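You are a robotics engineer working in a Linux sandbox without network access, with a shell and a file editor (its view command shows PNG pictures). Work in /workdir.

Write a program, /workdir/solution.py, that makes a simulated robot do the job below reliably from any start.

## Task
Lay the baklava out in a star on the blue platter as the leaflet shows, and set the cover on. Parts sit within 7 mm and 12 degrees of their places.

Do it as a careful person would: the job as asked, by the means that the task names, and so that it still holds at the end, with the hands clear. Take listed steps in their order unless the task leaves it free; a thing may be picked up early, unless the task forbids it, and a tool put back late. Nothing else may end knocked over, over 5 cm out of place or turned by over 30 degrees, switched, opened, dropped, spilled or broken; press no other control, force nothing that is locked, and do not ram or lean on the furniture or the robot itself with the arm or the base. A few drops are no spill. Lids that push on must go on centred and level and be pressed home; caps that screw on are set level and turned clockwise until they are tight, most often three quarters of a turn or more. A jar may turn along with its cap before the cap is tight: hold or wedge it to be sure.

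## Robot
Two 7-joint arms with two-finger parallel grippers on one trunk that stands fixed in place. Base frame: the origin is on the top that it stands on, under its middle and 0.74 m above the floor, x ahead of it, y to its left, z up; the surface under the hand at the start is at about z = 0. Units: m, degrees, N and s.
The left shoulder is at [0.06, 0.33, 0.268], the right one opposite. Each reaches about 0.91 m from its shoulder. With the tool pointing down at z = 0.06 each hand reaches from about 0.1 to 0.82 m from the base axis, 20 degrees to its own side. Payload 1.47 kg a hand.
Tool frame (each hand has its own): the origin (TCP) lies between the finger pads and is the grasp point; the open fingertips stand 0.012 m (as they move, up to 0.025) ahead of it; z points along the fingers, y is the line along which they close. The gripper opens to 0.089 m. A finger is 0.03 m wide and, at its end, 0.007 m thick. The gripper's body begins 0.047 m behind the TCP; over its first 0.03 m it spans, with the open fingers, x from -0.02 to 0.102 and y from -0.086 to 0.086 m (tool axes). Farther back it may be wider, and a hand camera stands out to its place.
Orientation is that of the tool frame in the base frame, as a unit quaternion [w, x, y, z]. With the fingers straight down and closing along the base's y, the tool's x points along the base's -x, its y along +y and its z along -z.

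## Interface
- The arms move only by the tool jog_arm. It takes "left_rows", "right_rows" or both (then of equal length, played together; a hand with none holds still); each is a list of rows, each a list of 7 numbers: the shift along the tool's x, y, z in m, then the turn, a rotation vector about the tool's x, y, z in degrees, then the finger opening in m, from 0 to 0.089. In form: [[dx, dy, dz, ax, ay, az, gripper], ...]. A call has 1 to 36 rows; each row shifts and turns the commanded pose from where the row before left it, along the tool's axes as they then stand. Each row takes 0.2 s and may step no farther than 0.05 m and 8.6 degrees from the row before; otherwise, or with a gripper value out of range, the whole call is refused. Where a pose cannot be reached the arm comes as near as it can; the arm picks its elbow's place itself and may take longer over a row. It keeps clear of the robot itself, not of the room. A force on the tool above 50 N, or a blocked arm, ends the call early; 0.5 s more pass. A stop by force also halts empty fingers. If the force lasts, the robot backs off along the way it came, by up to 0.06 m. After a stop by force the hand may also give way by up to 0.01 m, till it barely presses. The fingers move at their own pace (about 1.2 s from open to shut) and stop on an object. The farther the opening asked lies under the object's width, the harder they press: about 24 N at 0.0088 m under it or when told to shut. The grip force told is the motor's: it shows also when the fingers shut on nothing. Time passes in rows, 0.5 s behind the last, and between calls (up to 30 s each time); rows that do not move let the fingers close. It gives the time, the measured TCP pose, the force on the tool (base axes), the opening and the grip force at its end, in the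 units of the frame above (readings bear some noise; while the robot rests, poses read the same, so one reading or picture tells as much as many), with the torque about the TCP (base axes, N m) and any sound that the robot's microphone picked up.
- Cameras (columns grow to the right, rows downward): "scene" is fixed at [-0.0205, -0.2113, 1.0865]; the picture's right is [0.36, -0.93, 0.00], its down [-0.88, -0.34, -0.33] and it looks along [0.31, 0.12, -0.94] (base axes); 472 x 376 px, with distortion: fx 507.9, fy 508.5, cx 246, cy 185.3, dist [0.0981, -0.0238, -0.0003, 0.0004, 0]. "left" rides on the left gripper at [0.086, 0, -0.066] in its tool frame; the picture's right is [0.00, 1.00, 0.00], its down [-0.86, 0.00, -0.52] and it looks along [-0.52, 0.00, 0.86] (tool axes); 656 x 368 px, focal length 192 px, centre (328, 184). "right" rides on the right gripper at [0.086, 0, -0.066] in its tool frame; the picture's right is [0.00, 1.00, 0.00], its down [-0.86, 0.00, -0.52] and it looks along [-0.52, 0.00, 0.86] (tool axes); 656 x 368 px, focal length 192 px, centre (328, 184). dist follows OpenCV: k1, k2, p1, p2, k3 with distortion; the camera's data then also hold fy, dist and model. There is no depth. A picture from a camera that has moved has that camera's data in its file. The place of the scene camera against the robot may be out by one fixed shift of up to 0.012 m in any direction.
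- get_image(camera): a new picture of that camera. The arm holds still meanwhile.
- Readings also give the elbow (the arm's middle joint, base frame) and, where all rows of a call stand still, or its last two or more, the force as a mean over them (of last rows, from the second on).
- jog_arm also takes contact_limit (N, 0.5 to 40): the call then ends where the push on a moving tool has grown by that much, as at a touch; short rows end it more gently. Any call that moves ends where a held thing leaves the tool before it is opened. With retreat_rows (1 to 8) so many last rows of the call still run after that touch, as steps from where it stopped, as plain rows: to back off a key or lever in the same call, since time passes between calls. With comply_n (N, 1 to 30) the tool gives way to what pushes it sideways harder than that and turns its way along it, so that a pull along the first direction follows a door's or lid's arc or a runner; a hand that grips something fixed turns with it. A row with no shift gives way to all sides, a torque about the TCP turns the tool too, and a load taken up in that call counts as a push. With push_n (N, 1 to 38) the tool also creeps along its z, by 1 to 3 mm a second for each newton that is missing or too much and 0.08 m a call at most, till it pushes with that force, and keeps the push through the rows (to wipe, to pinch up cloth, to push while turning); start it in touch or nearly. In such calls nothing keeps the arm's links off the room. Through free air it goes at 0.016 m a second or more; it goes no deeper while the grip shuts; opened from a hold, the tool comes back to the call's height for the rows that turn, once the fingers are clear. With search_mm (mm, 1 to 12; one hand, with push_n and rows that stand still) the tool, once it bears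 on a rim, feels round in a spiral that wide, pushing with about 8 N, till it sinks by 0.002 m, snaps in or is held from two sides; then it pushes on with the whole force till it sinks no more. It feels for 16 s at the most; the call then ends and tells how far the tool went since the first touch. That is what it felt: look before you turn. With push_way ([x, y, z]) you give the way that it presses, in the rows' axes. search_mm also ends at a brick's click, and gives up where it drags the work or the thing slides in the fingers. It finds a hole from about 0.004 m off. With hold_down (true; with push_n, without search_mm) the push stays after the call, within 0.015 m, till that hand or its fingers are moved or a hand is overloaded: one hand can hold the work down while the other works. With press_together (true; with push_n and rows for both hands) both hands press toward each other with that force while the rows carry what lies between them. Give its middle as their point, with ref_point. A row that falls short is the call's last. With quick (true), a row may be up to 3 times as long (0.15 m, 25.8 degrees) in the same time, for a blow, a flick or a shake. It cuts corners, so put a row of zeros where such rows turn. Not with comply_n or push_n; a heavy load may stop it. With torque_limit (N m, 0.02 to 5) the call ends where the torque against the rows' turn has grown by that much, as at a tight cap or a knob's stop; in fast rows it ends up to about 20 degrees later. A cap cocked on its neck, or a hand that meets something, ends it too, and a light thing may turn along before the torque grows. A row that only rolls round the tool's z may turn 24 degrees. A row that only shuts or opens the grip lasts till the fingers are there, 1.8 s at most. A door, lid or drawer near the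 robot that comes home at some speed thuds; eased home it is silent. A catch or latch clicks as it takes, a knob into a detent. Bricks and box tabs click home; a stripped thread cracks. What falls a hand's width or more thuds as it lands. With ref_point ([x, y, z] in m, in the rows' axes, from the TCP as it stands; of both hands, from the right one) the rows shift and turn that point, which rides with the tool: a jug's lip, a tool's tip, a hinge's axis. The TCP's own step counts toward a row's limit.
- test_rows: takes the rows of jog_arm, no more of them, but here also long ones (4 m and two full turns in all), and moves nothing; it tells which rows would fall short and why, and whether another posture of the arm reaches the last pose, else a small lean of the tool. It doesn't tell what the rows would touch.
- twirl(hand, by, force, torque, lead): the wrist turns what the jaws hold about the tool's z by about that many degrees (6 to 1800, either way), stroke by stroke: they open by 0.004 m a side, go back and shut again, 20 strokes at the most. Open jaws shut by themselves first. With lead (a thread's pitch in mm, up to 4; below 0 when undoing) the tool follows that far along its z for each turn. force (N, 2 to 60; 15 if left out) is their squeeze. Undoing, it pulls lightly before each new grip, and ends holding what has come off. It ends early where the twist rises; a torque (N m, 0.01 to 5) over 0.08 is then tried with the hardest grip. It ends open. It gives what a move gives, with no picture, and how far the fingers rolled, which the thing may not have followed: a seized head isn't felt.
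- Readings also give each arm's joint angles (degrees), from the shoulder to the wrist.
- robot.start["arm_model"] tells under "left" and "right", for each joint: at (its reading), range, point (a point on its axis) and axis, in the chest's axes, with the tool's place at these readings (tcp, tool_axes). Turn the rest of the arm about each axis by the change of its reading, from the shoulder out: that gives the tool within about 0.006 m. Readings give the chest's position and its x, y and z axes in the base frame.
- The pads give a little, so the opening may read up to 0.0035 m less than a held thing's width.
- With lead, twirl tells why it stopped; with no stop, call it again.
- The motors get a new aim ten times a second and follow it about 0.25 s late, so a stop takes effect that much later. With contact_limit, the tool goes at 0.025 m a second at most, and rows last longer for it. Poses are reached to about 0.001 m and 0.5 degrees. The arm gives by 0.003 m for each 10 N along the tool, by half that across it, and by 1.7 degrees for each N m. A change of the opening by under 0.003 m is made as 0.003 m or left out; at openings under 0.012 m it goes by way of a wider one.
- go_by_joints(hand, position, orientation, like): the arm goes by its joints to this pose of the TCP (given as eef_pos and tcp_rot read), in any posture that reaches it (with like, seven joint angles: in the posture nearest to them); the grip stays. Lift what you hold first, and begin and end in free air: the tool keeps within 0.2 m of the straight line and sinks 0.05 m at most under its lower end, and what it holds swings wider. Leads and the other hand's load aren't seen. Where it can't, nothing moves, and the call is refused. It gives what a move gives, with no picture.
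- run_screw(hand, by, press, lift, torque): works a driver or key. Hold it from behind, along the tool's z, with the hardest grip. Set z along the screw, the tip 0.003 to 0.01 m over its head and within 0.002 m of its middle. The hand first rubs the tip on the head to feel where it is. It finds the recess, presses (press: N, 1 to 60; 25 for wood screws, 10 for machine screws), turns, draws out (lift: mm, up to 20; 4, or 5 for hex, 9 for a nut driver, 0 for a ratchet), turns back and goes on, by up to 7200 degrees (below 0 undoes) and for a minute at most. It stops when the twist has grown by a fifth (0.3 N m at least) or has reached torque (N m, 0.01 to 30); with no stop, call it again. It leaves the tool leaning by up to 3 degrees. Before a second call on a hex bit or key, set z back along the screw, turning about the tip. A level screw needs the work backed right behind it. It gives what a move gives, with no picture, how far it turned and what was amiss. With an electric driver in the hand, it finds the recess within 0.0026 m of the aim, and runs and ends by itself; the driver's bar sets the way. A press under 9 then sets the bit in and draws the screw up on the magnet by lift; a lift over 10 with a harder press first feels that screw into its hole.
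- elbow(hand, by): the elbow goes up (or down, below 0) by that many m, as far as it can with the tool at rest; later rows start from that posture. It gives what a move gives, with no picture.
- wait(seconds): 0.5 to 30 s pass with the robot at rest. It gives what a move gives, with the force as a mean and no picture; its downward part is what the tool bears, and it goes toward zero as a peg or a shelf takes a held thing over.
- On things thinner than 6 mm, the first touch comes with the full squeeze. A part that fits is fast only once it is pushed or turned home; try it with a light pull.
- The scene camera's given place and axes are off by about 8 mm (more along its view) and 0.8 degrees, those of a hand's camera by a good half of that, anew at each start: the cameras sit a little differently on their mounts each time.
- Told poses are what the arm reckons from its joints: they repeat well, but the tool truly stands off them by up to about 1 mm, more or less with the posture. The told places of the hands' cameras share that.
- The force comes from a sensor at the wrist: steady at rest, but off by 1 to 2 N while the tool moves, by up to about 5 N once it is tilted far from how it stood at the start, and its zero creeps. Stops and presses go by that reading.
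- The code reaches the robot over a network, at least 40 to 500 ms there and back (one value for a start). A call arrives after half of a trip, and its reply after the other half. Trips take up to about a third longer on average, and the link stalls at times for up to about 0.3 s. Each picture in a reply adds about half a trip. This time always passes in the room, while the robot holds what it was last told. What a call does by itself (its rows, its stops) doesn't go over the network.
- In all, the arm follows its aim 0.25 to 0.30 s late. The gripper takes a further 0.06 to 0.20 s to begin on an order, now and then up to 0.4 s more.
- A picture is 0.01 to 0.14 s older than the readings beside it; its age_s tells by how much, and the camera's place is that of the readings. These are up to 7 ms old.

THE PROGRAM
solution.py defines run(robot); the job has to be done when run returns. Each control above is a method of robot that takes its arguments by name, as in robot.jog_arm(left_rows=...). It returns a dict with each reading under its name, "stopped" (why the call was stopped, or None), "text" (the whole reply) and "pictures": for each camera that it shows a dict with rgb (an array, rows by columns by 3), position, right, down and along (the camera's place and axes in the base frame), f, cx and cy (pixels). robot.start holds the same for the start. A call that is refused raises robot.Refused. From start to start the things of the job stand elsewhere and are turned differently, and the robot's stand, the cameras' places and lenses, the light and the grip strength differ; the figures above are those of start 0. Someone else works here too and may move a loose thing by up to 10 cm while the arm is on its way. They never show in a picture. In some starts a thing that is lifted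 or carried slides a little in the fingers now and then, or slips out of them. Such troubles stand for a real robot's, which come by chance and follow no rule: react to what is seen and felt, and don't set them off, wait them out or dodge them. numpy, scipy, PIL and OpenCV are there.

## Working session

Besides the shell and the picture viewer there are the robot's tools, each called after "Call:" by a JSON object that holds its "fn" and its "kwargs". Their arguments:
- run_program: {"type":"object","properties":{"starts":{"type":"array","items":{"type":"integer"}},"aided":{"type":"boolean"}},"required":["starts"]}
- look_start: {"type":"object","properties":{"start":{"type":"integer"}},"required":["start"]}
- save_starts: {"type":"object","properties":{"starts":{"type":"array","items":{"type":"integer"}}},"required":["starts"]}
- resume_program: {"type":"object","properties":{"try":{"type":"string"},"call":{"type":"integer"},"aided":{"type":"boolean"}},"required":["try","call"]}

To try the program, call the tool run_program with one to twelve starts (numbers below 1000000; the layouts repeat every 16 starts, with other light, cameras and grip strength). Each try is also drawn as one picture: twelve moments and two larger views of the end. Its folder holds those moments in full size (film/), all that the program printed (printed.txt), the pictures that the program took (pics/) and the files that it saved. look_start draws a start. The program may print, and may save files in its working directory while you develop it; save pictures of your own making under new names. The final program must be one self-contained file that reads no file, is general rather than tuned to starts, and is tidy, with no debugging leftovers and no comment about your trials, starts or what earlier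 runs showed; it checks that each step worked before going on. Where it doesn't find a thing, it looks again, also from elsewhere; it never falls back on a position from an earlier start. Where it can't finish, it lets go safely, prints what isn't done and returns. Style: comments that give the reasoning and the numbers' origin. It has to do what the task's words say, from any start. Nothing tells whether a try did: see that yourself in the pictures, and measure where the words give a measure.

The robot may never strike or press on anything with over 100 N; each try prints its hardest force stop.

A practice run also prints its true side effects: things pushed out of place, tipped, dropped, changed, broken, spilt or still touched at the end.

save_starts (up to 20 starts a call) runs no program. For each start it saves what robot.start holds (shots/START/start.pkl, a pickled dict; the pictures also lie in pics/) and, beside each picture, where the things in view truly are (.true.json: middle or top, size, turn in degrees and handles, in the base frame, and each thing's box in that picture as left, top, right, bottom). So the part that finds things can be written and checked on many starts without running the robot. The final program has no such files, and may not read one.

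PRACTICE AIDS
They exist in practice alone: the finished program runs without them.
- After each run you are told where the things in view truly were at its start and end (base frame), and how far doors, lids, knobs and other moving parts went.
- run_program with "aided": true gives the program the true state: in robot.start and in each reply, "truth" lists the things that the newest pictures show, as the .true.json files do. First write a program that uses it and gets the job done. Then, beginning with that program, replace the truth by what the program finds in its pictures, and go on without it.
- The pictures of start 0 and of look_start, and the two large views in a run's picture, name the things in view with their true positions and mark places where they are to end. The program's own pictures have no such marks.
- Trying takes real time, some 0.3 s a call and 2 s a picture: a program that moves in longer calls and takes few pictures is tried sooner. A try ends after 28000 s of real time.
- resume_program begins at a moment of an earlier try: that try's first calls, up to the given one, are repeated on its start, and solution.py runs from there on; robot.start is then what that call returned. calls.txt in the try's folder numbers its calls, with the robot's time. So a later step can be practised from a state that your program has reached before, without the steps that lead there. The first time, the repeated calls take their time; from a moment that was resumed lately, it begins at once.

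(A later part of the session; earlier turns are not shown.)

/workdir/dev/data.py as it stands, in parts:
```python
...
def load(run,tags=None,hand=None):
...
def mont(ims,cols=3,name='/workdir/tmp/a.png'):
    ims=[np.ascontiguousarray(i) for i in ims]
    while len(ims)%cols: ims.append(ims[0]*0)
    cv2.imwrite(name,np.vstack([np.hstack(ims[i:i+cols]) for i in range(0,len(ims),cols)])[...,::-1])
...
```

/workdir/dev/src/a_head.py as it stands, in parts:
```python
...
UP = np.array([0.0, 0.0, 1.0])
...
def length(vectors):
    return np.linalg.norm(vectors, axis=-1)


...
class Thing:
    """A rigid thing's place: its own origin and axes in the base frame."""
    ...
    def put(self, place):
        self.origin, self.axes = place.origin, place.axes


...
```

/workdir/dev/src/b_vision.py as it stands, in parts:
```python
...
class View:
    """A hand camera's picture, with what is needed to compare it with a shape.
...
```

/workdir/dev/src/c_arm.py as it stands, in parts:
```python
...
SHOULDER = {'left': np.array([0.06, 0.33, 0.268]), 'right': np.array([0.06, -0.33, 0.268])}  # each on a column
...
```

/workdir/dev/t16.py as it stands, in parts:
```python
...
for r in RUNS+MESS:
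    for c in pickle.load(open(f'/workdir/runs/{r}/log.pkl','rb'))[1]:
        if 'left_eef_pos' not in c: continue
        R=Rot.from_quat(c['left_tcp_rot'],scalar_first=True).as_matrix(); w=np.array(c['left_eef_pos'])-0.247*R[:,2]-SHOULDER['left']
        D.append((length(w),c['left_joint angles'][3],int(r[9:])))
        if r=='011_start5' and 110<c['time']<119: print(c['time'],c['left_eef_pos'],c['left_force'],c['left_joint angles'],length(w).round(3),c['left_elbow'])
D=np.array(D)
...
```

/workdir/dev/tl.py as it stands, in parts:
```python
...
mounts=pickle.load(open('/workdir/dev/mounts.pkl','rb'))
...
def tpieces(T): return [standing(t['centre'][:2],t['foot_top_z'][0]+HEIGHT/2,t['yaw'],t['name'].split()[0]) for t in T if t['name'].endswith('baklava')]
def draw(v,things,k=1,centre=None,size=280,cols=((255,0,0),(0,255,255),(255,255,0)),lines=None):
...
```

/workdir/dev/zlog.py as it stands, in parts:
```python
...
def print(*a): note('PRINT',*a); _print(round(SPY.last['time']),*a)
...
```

```bash
cd /workdir/runs; cut -c1-250 015_start0/notes.txt | sed -n '1,22p'; echo ...;  grep -B4 -A30 "PRINT Looking" 015_start0/notes.txt | cut -c1-270; echo; grep -B3 "PRINT Looking" 015_start5/notes.txt 015_start12/notes.txt -h | cut -c1-260; grep -h "test:" 015*/notes.txt
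```

```text
30 seek -> platter -[ 0.3022 -0.1544  0.    ] 27.1/0.0 [-1.  -1.2 -5.2 -0.2  0.1 -0. ]
30 add_survey -> #3 at [ 0.3022 -0.1548  0.1904] 0 odd [] doubtful [] []
46 seek -> tray -[0.2967 0.1688 0.    ] 98.9/0.0 [-1.  -1.2 -5.2 -0.2  0.1 -0. ]
46 add_survey -> #6 at [0.3025 0.1762 0.2106] 12 odd [] doubtful [] []
46 pick #9 left pist[0.2747 0.0848 0.0165] 128.8/0.0 cost 0.07 sink 0.020 [99.  0.  0.] to [ 0.324 -0.198  0.037 87.083  0.     0.   ]
70 pick -> (0.034, 1.5)
80    place [0.3237, -0.1987, 0.0366] [-0.2, -0.4, -0.2] {'stopped in row 6 (left hand)': "the force on the tool changed by as much as was asked; the commanded pose now lies on the row's line, as far along as the tool got"}
84 place -> (array([-0.8, -1.2]), -0.5)
84 pick #12 left pist[0.2074 0.0742 0.0165] 129.0/0.0 cost 0.09 sink 0.020 [159.   0.   0.] to [  0.253  -0.152   0.037 207.055   0.      0.   ]
102 pick -> (0.034, 2.1)
113    place [0.2539, -0.1516, 0.0365] [-0.3, 0.2, 0.5] {'stopped in row 6 (left hand)': "the force on the tool changed by as much as was asked; the commanded pose now lies on the row's line, as far along as the tool got"}
117 place -> (array([-0.1, -0. ]), -0.0)
117 pick #15 left pist[0.2621 0.1639 0.0165] 128.9/0.0 cost 0.13 sink 0.020 [99.  0.  0.] to [ 0.329 -0.113  0.036 27.001  0.     0.   ]
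136 pick -> (0.034, 2.3)
147    place [0.3291, -0.1131, 0.0361] [0.0, 0.3, 0.0] {'stopped in row 6 (left hand)': "the force on the tool changed by as much as was asked; the commanded pose now lies on the row's line, as far along as the tool got"}
151 place -> (array([-0.7,  0.1]), 0.2)
151 pick #18 left pist[0.1945 0.1521 0.0165] 129.3/0.0 cost 0.15 sink 0.020 [159.   0.   0.] to [  0.28   -0.111   0.036 147.078   0.      0.   ]
171 pick -> (0.034, 2.0)
182    place [0.2807, -0.1103, 0.0354] [0.3, 0.2, 0.0] {'stopped in row 7 (left hand)': "the force on the tool changed by as much as was asked; the commanded pose now lies on the row's line, as far along as the tool got"}
186 place -> (array([1.4, 0. ]), -0.7)
186 pick #21 left pist[0.2493 0.2417 0.0165] 128.5/0.0 cost 0.30 sink 0.020 [159. -10.   0.] to [  0.355  -0.155   0.039 207.037 -10.      0.   ]
204 pick -> (0.034, 2.4)
...
420 pick #42 left choc[0.3963 0.1847 0.0165] 128.0/0.0 cost 0.15 sink 0.020 [98.  0.  0.] to [ 0.373 -0.2    0.036 27.112  0.     0.   ]
437 pick -> (0.0344, 2.8)
448    place [0.3723, -0.2003, 0.0364] [-0.1, 0.1, 0.8] {'stopped in row 6 (left hand)': "the force on the tool changed by as much as was asked; the commanded pose now lies on the row's line, as far along as the tool got"}
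453 place -> (array([-1.8, -0.6]), -1.1)
461 PRINT Looking again: the hand was held up on its way.
475 seek -> platter -[ 0.3018 -0.1544  0.    ] 27.0/0.0 [-1.  -0.7 -5.1 -0.1  0.   0.1]
475 add_survey -> #45 at [ 0.3039 -0.1549  0.1916] 12 odd [] doubtful [] [(2.0, 0), (1.5, 0), (2.5, 0), (2.7, -1), (2.3, -1), (1.3, 0), (0.3, -1), (0.9, -1), (1.5, 0), (2.0, 0), (1.0, 0), (0.2, -1)]
490 seek -> tray -[0.2966 0.1693 0.    ] 98.8/0.0 [-1.  -0.7 -5.1 -0.1  0.   0.1]
490 add_survey -> #48 at [0.2981 0.1688 0.2113] 12 odd [] doubtful [array([ 0.2397, -0.091 ])] [(2.0, 0), (1.5, 0), (2.5, 0), (2.7, -1), (2.3, -1), (1.3, 0), (0.3, -1), (0.9, -1), (1.5, 0), (2.0, 0), (1.0, 0), (0.2, -1)]
510 seek -> platter -[ 0.3027 -0.1549  0.    ] 27.2/0.0 [  1.3  -4.  -12.3  -0.5   0.3   0.1]
510 add_survey -> #51 at [ 0.3021 -0.1543  0.1878] 12 odd [] doubtful [] [(2.1, 0), (1.4, 0), (2.6, 0), (2.8, -1), (2.2, -1), (1.4, 0), (0.2, -1), (1.3, -1), (1.4, 0), (2.0, 0), (1.1, 0), (0.2, 0)]
536 seek -> cover -[ 0.2451 -0.4907  0.001 ] 2.2/0.2 [  1.3  -4.  -12.3  -0.5   0.3   0.1]
546 see_cover -> -[ 0.2451 -0.4907  0.001 ] 2.2/0.2 -[ 0.2456 -0.4904  0.0009] 2.2/0.1
562 see_cover -> -[ 0.3039 -0.1546  0.0491] 27.1/0.3 -[ 0.3044 -0.156   0.0511] 26.9/0.6
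562 follow_star -[ 0.3027 -0.1549  0.    ] -92.8/0.0
562 follow_star -> -[ 0.3026 -0.1549  0.    ] -92.7/0.0
570    lower_cover [0.303, -0.1537, 0.0911] [0.0, 0.0, -3.5] {'stopped in row 32 (right hand)': "the force on the tool changed by as much as was asked; the commanded pose now lies on the row's line, as far along as the tool got"}
586 seek -> cover -[ 0.304  -0.1557  0.0084] 27.4/0.2 [  1.3  -4.  -12.3  -0.5   0.3   0.1]
586 follow_star -[ 0.3026 -0.1549  0.    ] -92.7/0.0
586 follow_star -> -[ 0.3026 -0.155   0.    ] -92.9/0.0
588 PRINT The star is laid out and the cover is on.

43 add_survey -> #6 at [0.3498 0.1614 0.2105] 12 odd [] doubtful [] []
43 pick #9 left pist[0.2859 0.0961 0.0165] 115.6/0.0 cost 0.07 sink 0.020 [86.  0.  0.] to [ 0.377 -0.21   0.037 93.636  0.     0.   ]
65    go [0.2852, 0.0974, 0.0438] [-0.1, -0.1, -0.1] {'stopped in row 2 (left hand)': 'the held thing left the tool; the commanded pose is now the measured one'}
68 PRINT Looking again: the load slipped out of the fingers.
--
530    place [0.2721, 0.0921, 0.0462] [-0.4, 0.4, -0.2] {'stopped in row 5 (left hand)': "the force on the tool changed by as much as was asked; the commanded pose now lies on the row's line, as far along as the tool got"}
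534 place -> (array([ 0.8, -0.4]), -0.6)
534 pick #55 left waln[0.271  0.092  0.0165] 59.4/0.0 cost 0.05 sink 0.020 [209.   0.   0.] to [  0.274  -0.132   0.036 213.479   0.      0.   ]
554 PRINT Looking again: the load slipped out of the fingers.
--
638    place [0.2749, -0.131, 0.0357] [-0.3, 0.3, 0.3] {'stopped in row 6 (left hand)': "the force on the tool changed by as much as was asked; the commanded pose now lies on the row's line, as far along as the tool got"}
642 place -> (array([-0.6,  0.2]), 0.2)
642 pick #68 left pist[ 0.3271 -0.2122  0.0195] 62.9/0.0 cost 0.86 sink 0.008 [93.  0.  0.] to [ 0.27   0.093  0.046 90.     0.     0.   ]
668 PRINT Looking again: the fingers did not close on the sides of the piece.
--
51 add_survey -> #6 at [0.345  0.3623 0.2114] 12 odd [] doubtful [] []
51 pick #9 left pist[0.2537 0.2653 0.0165] 124.4/0.0 cost 0.27 sink 0.020 [ 94. -10.   0.] to [  0.373  -0.013   0.039  92.984 -10.      0.   ]
60    go [0.2537, 0.2611, 0.0726] [-0.1, 0.1, 0.2] {'left hand out of reach, approached as far as the arm can': "row 1 (row 1: the arm would meet the robot's body; short by 0.011 m and 0.0 degrees)"}
60 PRINT Looking again: the hand was held up on its way.
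--
161    place [0.3691, 0.0712, 0.0388] [-0.7, 0.1, -0.8] {'stopped in row 5 (left hand)': "the force on the tool changed by as much as was asked; the commanded pose now lies on the row's line, as far along as the tool got"}
166 place -> (array([0.7, 1.2]), -0.2)
166 pick #22 left pist[0.2469 0.3445 0.0165] 125.2/0.0 cost 0.30 sink 0.020 [155. -10.   0.] to [  0.3     0.032   0.039 213.048 -10.      0.   ]
178 PRINT Looking again: a finger met something on its way down.
```

View /workdir/runs/015_start0/film.png

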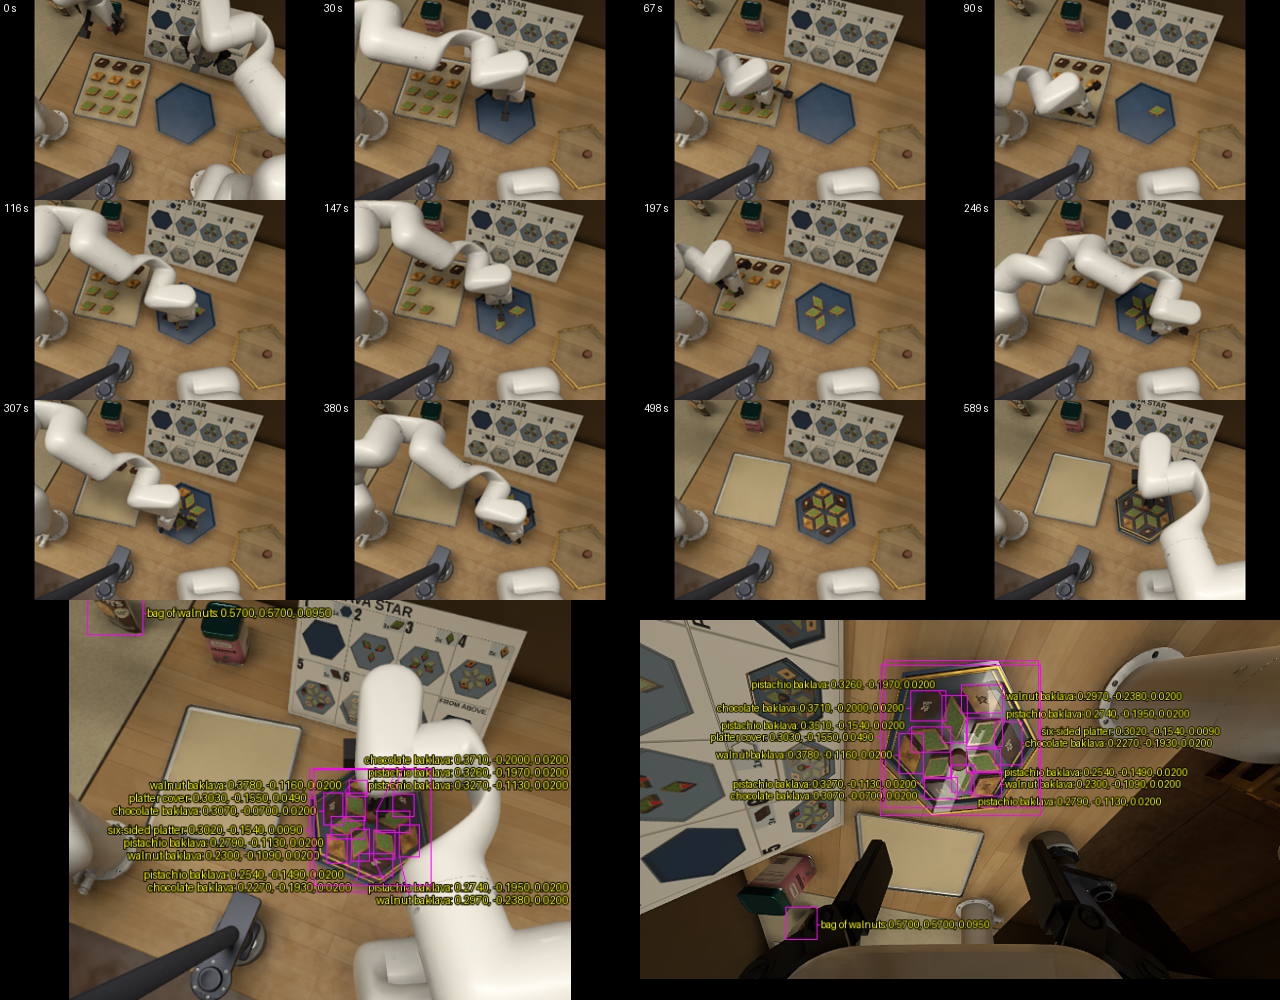

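```bash
cd /workdir/runs; grep -v "   place \[" 015_start5/notes.txt | grep -v "^[0-9]* pick ->" | cut -c1-200 | sed -n '7,75p'
```

```text
68 PRINT Looking again: the load slipped out of the fingers.
81 seek -> platter -[ 0.35   -0.1691  0.    ] 33.5/0.0 [-3.4 -1.5 -6.4 -0.6 -0.4 -0.1]
81 add_survey -> #10 at [ 0.3505 -0.1686  0.1898] 0 odd [] doubtful [] []
96 seek -> tray -[0.3266 0.1734 0.    ] 85.6/0.0 [-3.4 -1.5 -6.4 -0.6 -0.4 -0.1]
96 add_survey -> #13 at [0.3258 0.1732 0.2104] 12 odd [] doubtful [] []
96 pick #16 left pist[0.2854 0.096  0.0165] 115.7/0.0 cost 0.07 sink 0.020 [146.   0.   0.] to [  0.377  -0.21    0.037 153.503   0.      0.   ]
130 place -> (array([0.3, 0.1]), 0.2)
130 pick #19 left pist[0.2173 0.1025 0.0165] 115.2/0.0 cost 0.11 sink 0.020 [145.   0.   0.] to [ 0.372 -0.125  0.037 93.576  0.     0.   ]
160 place -> (array([-0.6,  0.6]), -0.2)
160 pick #22 left pist[0.2914 0.1766 0.0165] 117.2/0.0 cost 0.14 sink 0.020 [87.  0.  0.] to [  0.301  -0.172   0.037 153.561   0.      0.   ]
190 place -> (array([ 1.4, -0. ]), -0.2)
190 pick #25 left pist[0.2975 0.2548 0.0165] 115.5/0.0 cost 0.08 sink 0.020 [86.  0.  0.] to [ 0.323 -0.128  0.036 93.501  0.     0.   ]
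222 place -> (array([-1.7,  0.5]), -0.6)
222 pick #28 left pist[0.2236 0.1804 0.0165] 115.4/0.0 cost 0.24 sink 0.020 [145.   0.   0.] to [ 0.328 -0.213  0.036 93.517  0.     0.   ]
254 place -> (array([-0.7,  0.9]), -0.1)
254 pick #31 left pist[0.2297 0.2604 0.0165] 116.1/0.0 cost 0.39 sink 0.020 [146. -10.   0.] to [  0.395  -0.168   0.039  33.554 -10.      0.   ]
288 place -> (array([ 0.8, -0.3]), -0.5)
288 pick #34 left waln[0.3536 0.0915 0.0165] 115.1/0.0 cost 0.06 sink 0.020 [85.  0.  0.] to [ 0.42  -0.123  0.036 93.542  0.     0.   ]
317 place -> (array([ 1.3, -0. ]), -1.0)
317 pick #37 left waln[0.3596 0.1714 0.0165] 115.1/0.0 cost 0.11 sink 0.020 [85.  0.  0.] to [ 0.274 -0.132  0.036 33.595  0.     0.   ]
347 place -> (array([-1.2,  0.3]), 0.0)
347 pick #40 left waln[0.3655 0.2498 0.0165] 114.9/0.0 cost 0.17 sink 0.020 [85.  0.  0.] to [  0.355  -0.253   0.036 153.46    0.      0.   ]
379 place -> (array([-0.3, -0.7]), -0.7)
379 pick #43 left choc[0.4216 0.0871 0.0165] 116.4/0.0 cost 0.15 sink 0.020 [86.  0.  0.] to [  0.345  -0.085   0.036 153.521   0.      0.   ]
411 place -> (array([0.1, 1. ]), -0.3)
411 pick #46 left waln[ 0.2736 -0.1316  0.0195] 63.6/0.0 cost 0.85 sink 0.008 [34.  0.  0.] to [ 0.27   0.092  0.046 30.     0.     0.   ]
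455 place -> (array([-0.7, -0.4]), -0.1)
455 pick #49 left waln[0.2695 0.0921 0.0165] 59.9/0.0 cost 0.05 sink 0.020 [210.   0.   0.] to [  0.275  -0.132   0.036 213.469   0.      0.   ]
488 place -> (array([-1.8,  1. ]), -0.9)
488 pick #52 left waln[ 0.2733 -0.1303  0.0195] 62.5/0.0 cost 0.85 sink 0.008 [33.  0.  0.] to [ 0.27   0.092  0.046 30.     0.     0.   ]
534 place -> (array([ 0.8, -0.4]), -0.6)
534 pick #55 left waln[0.271  0.092  0.0165] 59.4/0.0 cost 0.05 sink 0.020 [209.   0.   0.] to [  0.274  -0.132   0.036 213.479   0.      0.   ]
554 PRINT Looking again: the load slipped out of the fingers.
554    go [0.2717, 0.0923, 0.0957] [0.1, 0.2, 0.4] {'stopped in row 1 (left hand)': 'the held thing left the tool; the commanded pose is now the measured one'}
566 seek -> platter -[ 0.35   -0.1692  0.    ] 33.5/0.0 [-3.1 -2.  -6.2 -0.6 -0.4 -0. ]
566 add_survey -> #56 at [ 0.3499 -0.1687  0.1894] 9 odd [] doubtful [] [(1.7, 0), (1.6, -1), (2.3, 0), (1.1, 0), (4.8, -1), (1.0, -1), (0.7, 0), (0.9, 0), (0.7, 1)]
581 seek -> tray -[0.3265 0.1736 0.    ] 85.5/0.0 [-3.1 -2.  -6.2 -0.6 -0.4 -0. ]
581 add_survey -> #59 at [0.3253 0.1741 0.2097] 12 odd [] doubtful [] [(1.7, 0), (1.6, -1), (2.3, 0), (1.1, 0), (4.8, -1), (1.0, -1), (0.7, 0), (0.9, 0), (0.7, 1)]
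581 pick #62 left pist[ 0.3194 -0.1315  0.0195] 122.9/0.0 cost 0.80 sink 0.008 [93.  0.  0.] to [ 0.323 -0.128  0.048 93.455  0.     0.   ]
614 place -> (array([-1.7, -0.3]), -0.2)
614 pick #65 left waln[0.2744 0.0907 0.0165] 56.6/0.0 cost 0.05 sink 0.020 [87.  0.  0.] to [ 0.275 -0.132  0.036 93.509  0.     0.   ]
642 place -> (array([-0.6,  0.2]), 0.2)
642 pick #68 left pist[ 0.3271 -0.2122  0.0195] 62.9/0.0 cost 0.86 sink 0.008 [93.  0.  0.] to [ 0.27   0.093  0.046 90.     0.     0.   ]
668 PRINT Looking again: the fingers did not close on the sides of the piece.
681 seek -> platter -[ 0.3501 -0.1692  0.    ] 33.6/0.0 [-3.6 -1.9 -6.  -0.6 -0.3 -0. ]
681 add_survey -> #69 at [ 0.3507 -0.1694  0.1885] 10 odd [] doubtful [] [(1.1, -1), (0.9, 0), (2.5, 0), (1.2, 0), (2.1, -1), (0.9, 0), (0.6, 0), (1.0, 0), (0.5, 0), (1.1, 1)]
696 seek -> tray -[0.3266 0.1736 0.    ] 85.7/0.0 [-3.6 -1.9 -6.  -0.6 -0.3 -0. ]
696 add_survey -> #72 at [0.3267 0.1734 0.21  ] 12 odd [] doubtful [] [(1.1, -1), (0.9, 0), (2.5, 0), (1.2, 0), (2.1, -1), (0.9, 0), (0.6, 0), (1.0, 0), (0.5, 0), (1.1, 1)]
696 pick #75 left choc[0.4271 0.1652 0.0165] 115.4/0.0 cost 0.25 sink 0.020 [85.  0.  0.] to [ 0.28  -0.216  0.036 93.556  0.     0.   ]
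730 place -> (array([-0.6,  0.1]), -0.2)
730 pick #78 left choc[0.4333 0.243  0.0165] 113.8/0.0 cost 0.52 sink 0.020 [84.  0.  0.] to [ 0.425 -0.206  0.037 33.609  0.     0.   ]
761 place -> (array([0.5, 0.5]), -0.5)
780 seek -> platter -[ 0.3506 -0.17    0.    ] 33.4/0.0 [-0.3 -3.3 -3.4  0.   0.   0. ]
780 add_survey -> #81 at [ 0.3499 -0.1692  0.1889] 12 odd [] doubtful [] [(1.4, -1), (1.0, -1), (2.3, 0), (2.9, 0), (2.1, -1), (1.6, 0), (0.4, 0), (1.2, 0), (0.6, 0), (0.6, 0), (0.8, 0), (0.7, 0)]
805 seek -> cover -[ 0.2838 -0.5745  0.0005] 8.8/0.5 [-0.3 -3.3 -3.4  0.   0.   0. ]
815 see_cover -> -[ 0.2838 -0.5745  0.0005] 8.8/0.5 -[ 0.2846 -0.5743  0.0003] 8.7/0.2
830 see_cover -> -[ 0.3529 -0.1706  0.0515] 33.3/0.2 -[ 0.3544 -0.1712  0.0536] 33.2/0.1
830 follow_star -[ 0.3506 -0.17    0.    ] -86.6/0.0
830 follow_star -> -[ 0.3507 -0.1699  0.    ] -86.5/0.0
838    lower_cover [0.3509, -0.1695, 0.0905] [0.2, 0.0, -1.9] {'stopped in row 33 (right hand)': "the force on the tool changed by as much as was asked; the commanded pose now lies on the row's line, 
853 seek -> cover -[ 0.3523 -0.1706  0.0077] 33.5/0.1 [-0.3 -3.3 -3.4  0.   0.   0. ]
853 follow_star -[ 0.3507 -0.1699  0.    ] -86.5/0.0
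853 follow_star -> -[ 0.3505 -0.1701  0.    ] -86.6/0.0
855 PRINT The star is laid out and the cover is on.
```

```bash
cd /workdir/dev; cat > calls.py <<'E'
import pickle,sys
log,calls=pickle.load(open(f'/workdir/runs/{sys.argv[1]}/log.pkl','rb'))
for c in calls:
    h=c['hand']
    if float(sys.argv[2])<=c['time']<=float(sys.argv[3]): print(c['time'],c['limit'],c[h+'_eef_pos'],c[h+'_force'],c[h+'_finger_gap'],c[h+'_grip_force'],[round(a) for a in c[h+'_joint angles']],(c['stopped'] or '')[:60])
E
python calls.py 015_start0 452 464; echo; python calls.py 015_start12 51 62; echo; python calls.py 015_start12 166 180; echo; python calls.py 015_start5 545 555;  python calls.py 015_start5 650 668
```

```text
452.6 None [0.3725, -0.1998, 0.1004] [-0.6, -0.4, 0.2] 0.0384 0.1 [24, 47, 49, 87, -38, 64, -72] 
454.9 None [0.3717, -0.2, 0.2006] [0.0, 0.0, -0.1] 0.0384 0.0 [24, 40, 52, 80, -32, 75, -76] 
460.6 None [0.3555, 0.5609, 0.2414] [0.1, -0.4, 0.0] 0.0384 0.0 [-46, -19, 7, 134, 2, 65, -110] 

56.9 None [0.2546, 0.2608, 0.0901] [0.2, -0.1, -0.1] 0.0472 0.1 [-94, 73, 117, 168, -62, 89, -10] 
58.7 None [0.2537, 0.261, 0.0725] [-0.2, 0.0, 0.0] 0.0472 0.0 [-85, 94, 107, 168, -75, 108, -2] 
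60.1 None [0.2537, 0.2611, 0.0726] [-0.1, 0.1, 0.2] 0.0472 0.0 [-85, 94, 107, 168, -75, 108, -2] 
61.9 None [0.2531, 0.2608, 0.1502] [-0.2, 0.0, -0.3] 0.0472 0.1 [-79, 92, 126, 161, -57, 113, 0] 

170.2 None [0.2515, 0.3434, 0.0894] [-0.5, 0.2, 0.0] 0.0468 0.0 [-115, 86, 112, 167, -63, 100, 28] 
171.6 None [0.2515, 0.3435, 0.0715] [-0.3, 0.4, 0.0] 0.0468 0.1 [-116, 86, 108, 168, -67, 98, 28] 
173.4 None [0.2519, 0.3435, 0.0609] [-0.1, 0.1, 0.1] 0.0468 0.1 [-114, 95, 103, 168, -73, 106, 30] 
175.8 2.5 [0.2517, 0.3436, 0.0527] [0.1, 0.1, 0.1] 0.0468 0.1 [-113, 99, 100, 168, -76, 109, 31] 
178.2 3 [0.252, 0.3433, 0.0434] [-0.4, 0.3, 0.0] 0.0468 0.0 [-112, 113, 96, 168, -83, 122, 32] 

546.0 2.5 [0.2718, 0.0926, 0.0515] [-0.4, 0.2, 0.3] 0.0467 0.0 [17, -9, 33, 160, 10, 28, 71] 
547.8 3 [0.272, 0.0929, 0.0349] [-0.1, 0.3, -0.1] 0.0467 0.1 [15, -4, 34, 160, 6, 24, 74] 
548.8 None [0.272, 0.093, 0.0348] [0.0, 0.3, 0.2] 0.0436 0.0 [15, -4, 34, 160, 6, 24, 74] 
550.0 None [0.2719, 0.093, 0.0347] [-0.2, 0.5, 0.2] 0.0396 0.1 [15, -4, 34, 160, 6, 24, 74] 
551.0 None [0.2719, 0.093, 0.0347] [-0.5, 0.0, 0.0] 0.0369 0.1 [15, -4, 34, 160, 6, 24, 74] 
552.0 None [0.272, 0.0929, 0.0348] [-0.3, 0.4, 0.6] 0.034 2.7 [15, -4, 34, 160, 6, 24, 74] 
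553.9 None [0.2718, 0.0926, 0.0885] [-0.2, 0.2, 0.0] 0.0328 0.0 [19, -17, 31, 158, 14, 37, 68] 
554.4 None [0.2717, 0.0923, 0.0957] [0.1, 0.2, 0.4] 0.0328 0.0 [19, -18, 31, 158, 15, 39, 67] stopped in row 1 (left hand): the held thing left the tool; 
654.5 None [0.3276, -0.2125, 0.0883] [-0.2, 0.3, 0.0] 0.0467 0.0 [-93, -38, 151, 92, 21, 56, -36] 
655.8 None [0.3278, -0.2123, 0.0722] [-0.4, 0.2, 0.1] 0.0467 0.1 [-93, -40, 151, 92, 22, 54, -37] 
656.9 None [0.3277, -0.2122, 0.0611] [-0.2, 0.5, 0.0] 0.0467 0.0 [-93, -41, 152, 93, 23, 53, -37] 
659.1 2.5 [0.3279, -0.2122, 0.0532] [-0.3, 0.2, 0.0] 0.0467 0.2 [-94, -42, 152, 93, 24, 52, -37] 
660.1 3 [0.3276, -0.2126, 0.0483] [-0.9, 0.2, 0.7] 0.0467 0.1 [-95, -42, 153, 93, 23, 51, -36] 
661.1 None [0.3278, -0.2126, 0.0486] [-0.3, 0.3, 0.8] 0.044 0.0 [-95, -42, 153, 93, 22, 51, -36] 
662.3 None [0.3279, -0.2127, 0.0487] [-0.2, 0.9, 2.5] 0.04 0.3 [-94, -42, 153, 93, 22, 51, -36] 
663.3 None [0.3272, -0.2127, 0.0494] [-0.5, -0.3, 2.4] 0.036 0.4 [-95, -41, 153, 93, 23, 51, -37] 
665.0 None [0.3273, -0.2128, 0.0496] [-0.4, 0.5, 2.4] 0.0324 0.1 [-94, -42, 153, 93, 22, 51, -36] 
666.5 None [0.3276, -0.2124, 0.049] [0.1, 0.5, 2.5] 0.0408 0.4 [-95, -42, 153, 93, 23, 51, -37] 
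```

```bash
cd /workdir/dev; cat >> tl.py <<'E'
def mkview(l,m=None):
    h=l['hand']; tool=Thing(l['last'][h+'_eef_pos'],Rot.from_quat(l['last'][h+'_tcp_rot'],scalar_first=True).as_matrix())
    v=View(l['pic'],m if m is not None else l['mount'] if 'mount' in l else mounts[l['run'],h],tool,l['last'][h+'_finger_gap']); v.raw=l['pic']['rgb']; return v
E
cat > t20.py <<'E'
from tl import *
L=load('015_start5'); mont([draw(mkview(L[i]),[],1.4) for i in (62,68,69,70)],2)
for i in (67,68,69): print([(t['centre'],t['yaw'],t['size']) for t in L[i]['truth'] if length(np.array(t['centre'][:2])-[.327,-.212])<0.02], L[i]['last']['left_tcp_rot'])
for r in ('015_start0','015_start5','015_start12'):
    L=load(r); known=[]
    for i,l in enumerate(L):
        for p in tpieces(l['truth']):
            if abs(p.origin[2]-0.0195)>0.001: continue
            k=[q for q in known if length(q.xy-p.xy)<0.012]
            if not k: known.append(p)
            elif length(k[0].xy-p.xy)>0.0012: print(r,i,l['tag'],k[0].xy,((p.xy-k[0].xy)*1e3).round()); k[0].put(p)
    calls=pickle.load(open(f'/workdir/runs/{r}/log.pkl','rb'))[1]; S=[]
    for c in calls:
        R=Rot.from_quat(c['left_tcp_rot'],scalar_first=True).as_matrix(); w=np.array(c['left_eef_pos'])-0.247*R[:,2]-SHOULDER['left']; w/=length(w)
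        e=c['left_elbow']-SHOULDER['left']; s=np.cross(UP,w); s/=length(s); S.append(round(np.degrees(np.arctan2(e@s,e@np.cross(w,s)))))
    print(S[:16],S[16::5])
E
python t20.py; python calls.py 015_start5 585 602;  python calls.py 015_start5 420 440
```

```text
[([0.327, -0.213, 0.02], -117.0, [0.066, 0.039, 0.026])] [0.001, 0.726, -0.688, 0.001]
[([0.327, -0.213, 0.02], -117.0, [0.066, 0.039, 0.026])] [0.0, 0.726, -0.688, -0.001]
[([0.327, -0.213, 0.02], -117.0, [0.066, 0.039, 0.026])] [-0.003, -0.133, 0.991, 0.003]
015_start0 35 place [ 0.324 -0.199] [2. 2.]
015_start0 38 place [ 0.253 -0.152] [1. 3.]
015_start0 41 place [ 0.281 -0.11 ] [-2. -3.]
015_start0 44 place [ 0.352 -0.157] [-1.  3.]
[8, 8, 8, 1, 1, 0, -1, 3, 7, -3, -18, -37, -10, -8, -6, -5] [-2, -10, 26, -12, -7, 18, 19, -8, -7, 15, -18, -12, 14, 17, -9, -7, 18, 16, -11, -16, 31, -3, 4, 24, 24, -7, -4, 20, -10, -6, 28, 30, -3, -1, 27, 25, 18, 8, 21, -3, 5, 37, 37, 15, 42, 42, 42, 42, 42, 42]
015_start5 39 place [ 0.302 -0.172] [ 1. -2.]
015_start5 42 place [ 0.377 -0.21 ] [1. 1.]
015_start5 45 place [ 0.321 -0.128] [-2. -4.]
015_start5 64 place [ 0.319 -0.132] [2. 3.]
015_start5 67 place [ 0.321 -0.129] [4. 1.]
015_start5 67 place [ 0.274 -0.132] [1. 1.]
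015_start5 77 place [ 0.327 -0.213] [2. 1.]
015_start5 80 place [ 0.399 -0.167] [-1.  3.]
[13, 13, 13, -1, -2, -3, -10, -4, 4, 4, -5, -15, -3, -2, -2, -1] [-1, -1, -4, 14, 6, -32, -31, 17, 14, -26, 26, 17, -24, -25, 34, 30, -28, -25, -52, -56, -55, -51, -50, -43, -43, -31, -31, -46, -28, -21, -30, -33, -18, -12, -54, -51, -28, -24, -46, -25, -26, 23, 20, 4, 2, -8, 3, 3, 0, 0, -6, -3, 17, 17, -14, -13, -14, 9, 3, -13, -13, -20, -19, -25, 0, 2, 15, 16, 0, 1, 19, 18, 8, 8, 8, 8, 8]
015_start12 43 place [0.369 0.076] [-3.  1.]
015_start12 52 place [ 0.322 -0.011] [ 1. -1.]
015_start12 55 place [ 0.323 -0.012] [2. 0.]
015_start12 58 place [ 0.372 -0.009] [-2. -1.]
015_start12 61 place [0.366 0.077] [ 2. -4.]
[0, 0, 0, -33, -15, -9, 12, 8, 5, 31, 56, 82, 62, 88, 88, 82] [89, 98, 77, 75, 71, 85, 87, 74, 74, 95, 87, 62, 78, 67, 67, 78, 80, 72, 13, 11, -11, -11, -17, -14, 23, 19, -5, -8, 10, -8, -5, -8, -6, -3, -2, 24, 49, 50, 50, 48, 48, 48, 32, 44, 42, 46, 45, 47, 46, -1, 25, 92, 92, 92, 92]
591.1 None [0.3187, -0.1313, 0.0902] [-0.2, 0.6, -0.1] 0.0464 0.1 [-93, -24, 152, 113, 15, 47, -36] 
592.3 None [0.3185, -0.1313, 0.0732] [-0.4, 0.4, -0.2] 0.0464 0.1 [-93, -26, 152, 114, 16, 44, -37] 
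593.5 None [0.318, -0.1305, 0.0628] [-0.8, 0.1, -0.2] 0.0464 0.0 [-93, -27, 152, 114, 17, 43, -38] 
595.7 2.5 [0.3186, -0.1314, 0.0543] [-0.2, 0.5, 0.0] 0.0464 0.1 [-94, -28, 153, 114, 18, 42, -39] 
596.7 3 [0.3186, -0.1314, 0.0488] [-0.3, 0.1, 0.1] 0.0464 0.1 [-94, -29, 153, 114, 19, 42, -39] 
597.7 None [0.3186, -0.1314, 0.0489] [-0.1, 0.1, 0.0] 0.0436 0.1 [-94, -29, 153, 114, 19, 42, -39] 
598.7 None [0.3186, -0.1314, 0.0488] [-0.3, 0.0, 0.3] 0.0396 0.1 [-94, -29, 153, 114, 19, 42, -39] 
599.7 None [0.3186, -0.1314, 0.0488] [-0.2, 0.1, 0.0] 0.0364 0.1 [-94, -29, 153, 114, 19, 42, -39] 
600.8 None [0.3186, -0.1314, 0.0489] [-0.3, 0.1, 0.2] 0.034 2.6 [-94, -29, 153, 114, 19, 42, -39] 
430.8 None [0.2739, -0.1323, 0.0907] [-0.4, -0.2, 0.1] 0.0464 0.1 [115, 29, -53, 117, 30, 49, -102] 
432.0 None [0.2742, -0.1317, 0.0737] [-0.1, 0.2, 0.6] 0.0464 0.1 [113, 30, -51, 117, 32, 47, -103] 
433.1 None [0.2738, -0.1312, 0.0628] [-0.1, 0.3, 0.4] 0.0464 0.0 [112, 31, -50, 118, 33, 46, -104] 
435.3 2.5 [0.2741, -0.1318, 0.0548] [-0.1, -0.1, 0.5] 0.0464 0.1 [111, 32, -48, 118, 34, 45, -105] 
436.4 3 [0.274, -0.132, 0.0493] [-0.3, 0.0, 0.3] 0.0464 0.1 [110, 33, -48, 118, 35, 45, -105] 
437.4 None [0.2741, -0.1319, 0.0492] [-0.2, -0.1, 0.2] 0.0432 0.1 [110, 33, -48, 118, 35, 44, -105] 
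438.4 None [0.2741, -0.1319, 0.0493] [-0.3, -0.2, 0.7] 0.0392 0.4 [110, 33, -48, 118, 35, 44, -105] 
439.4 None [0.2741, -0.1318, 0.0492] [-0.5, 0.2, 0.5] 0.0364 0.1 [110, 33, -48, 118, 35, 44, -105] 
```

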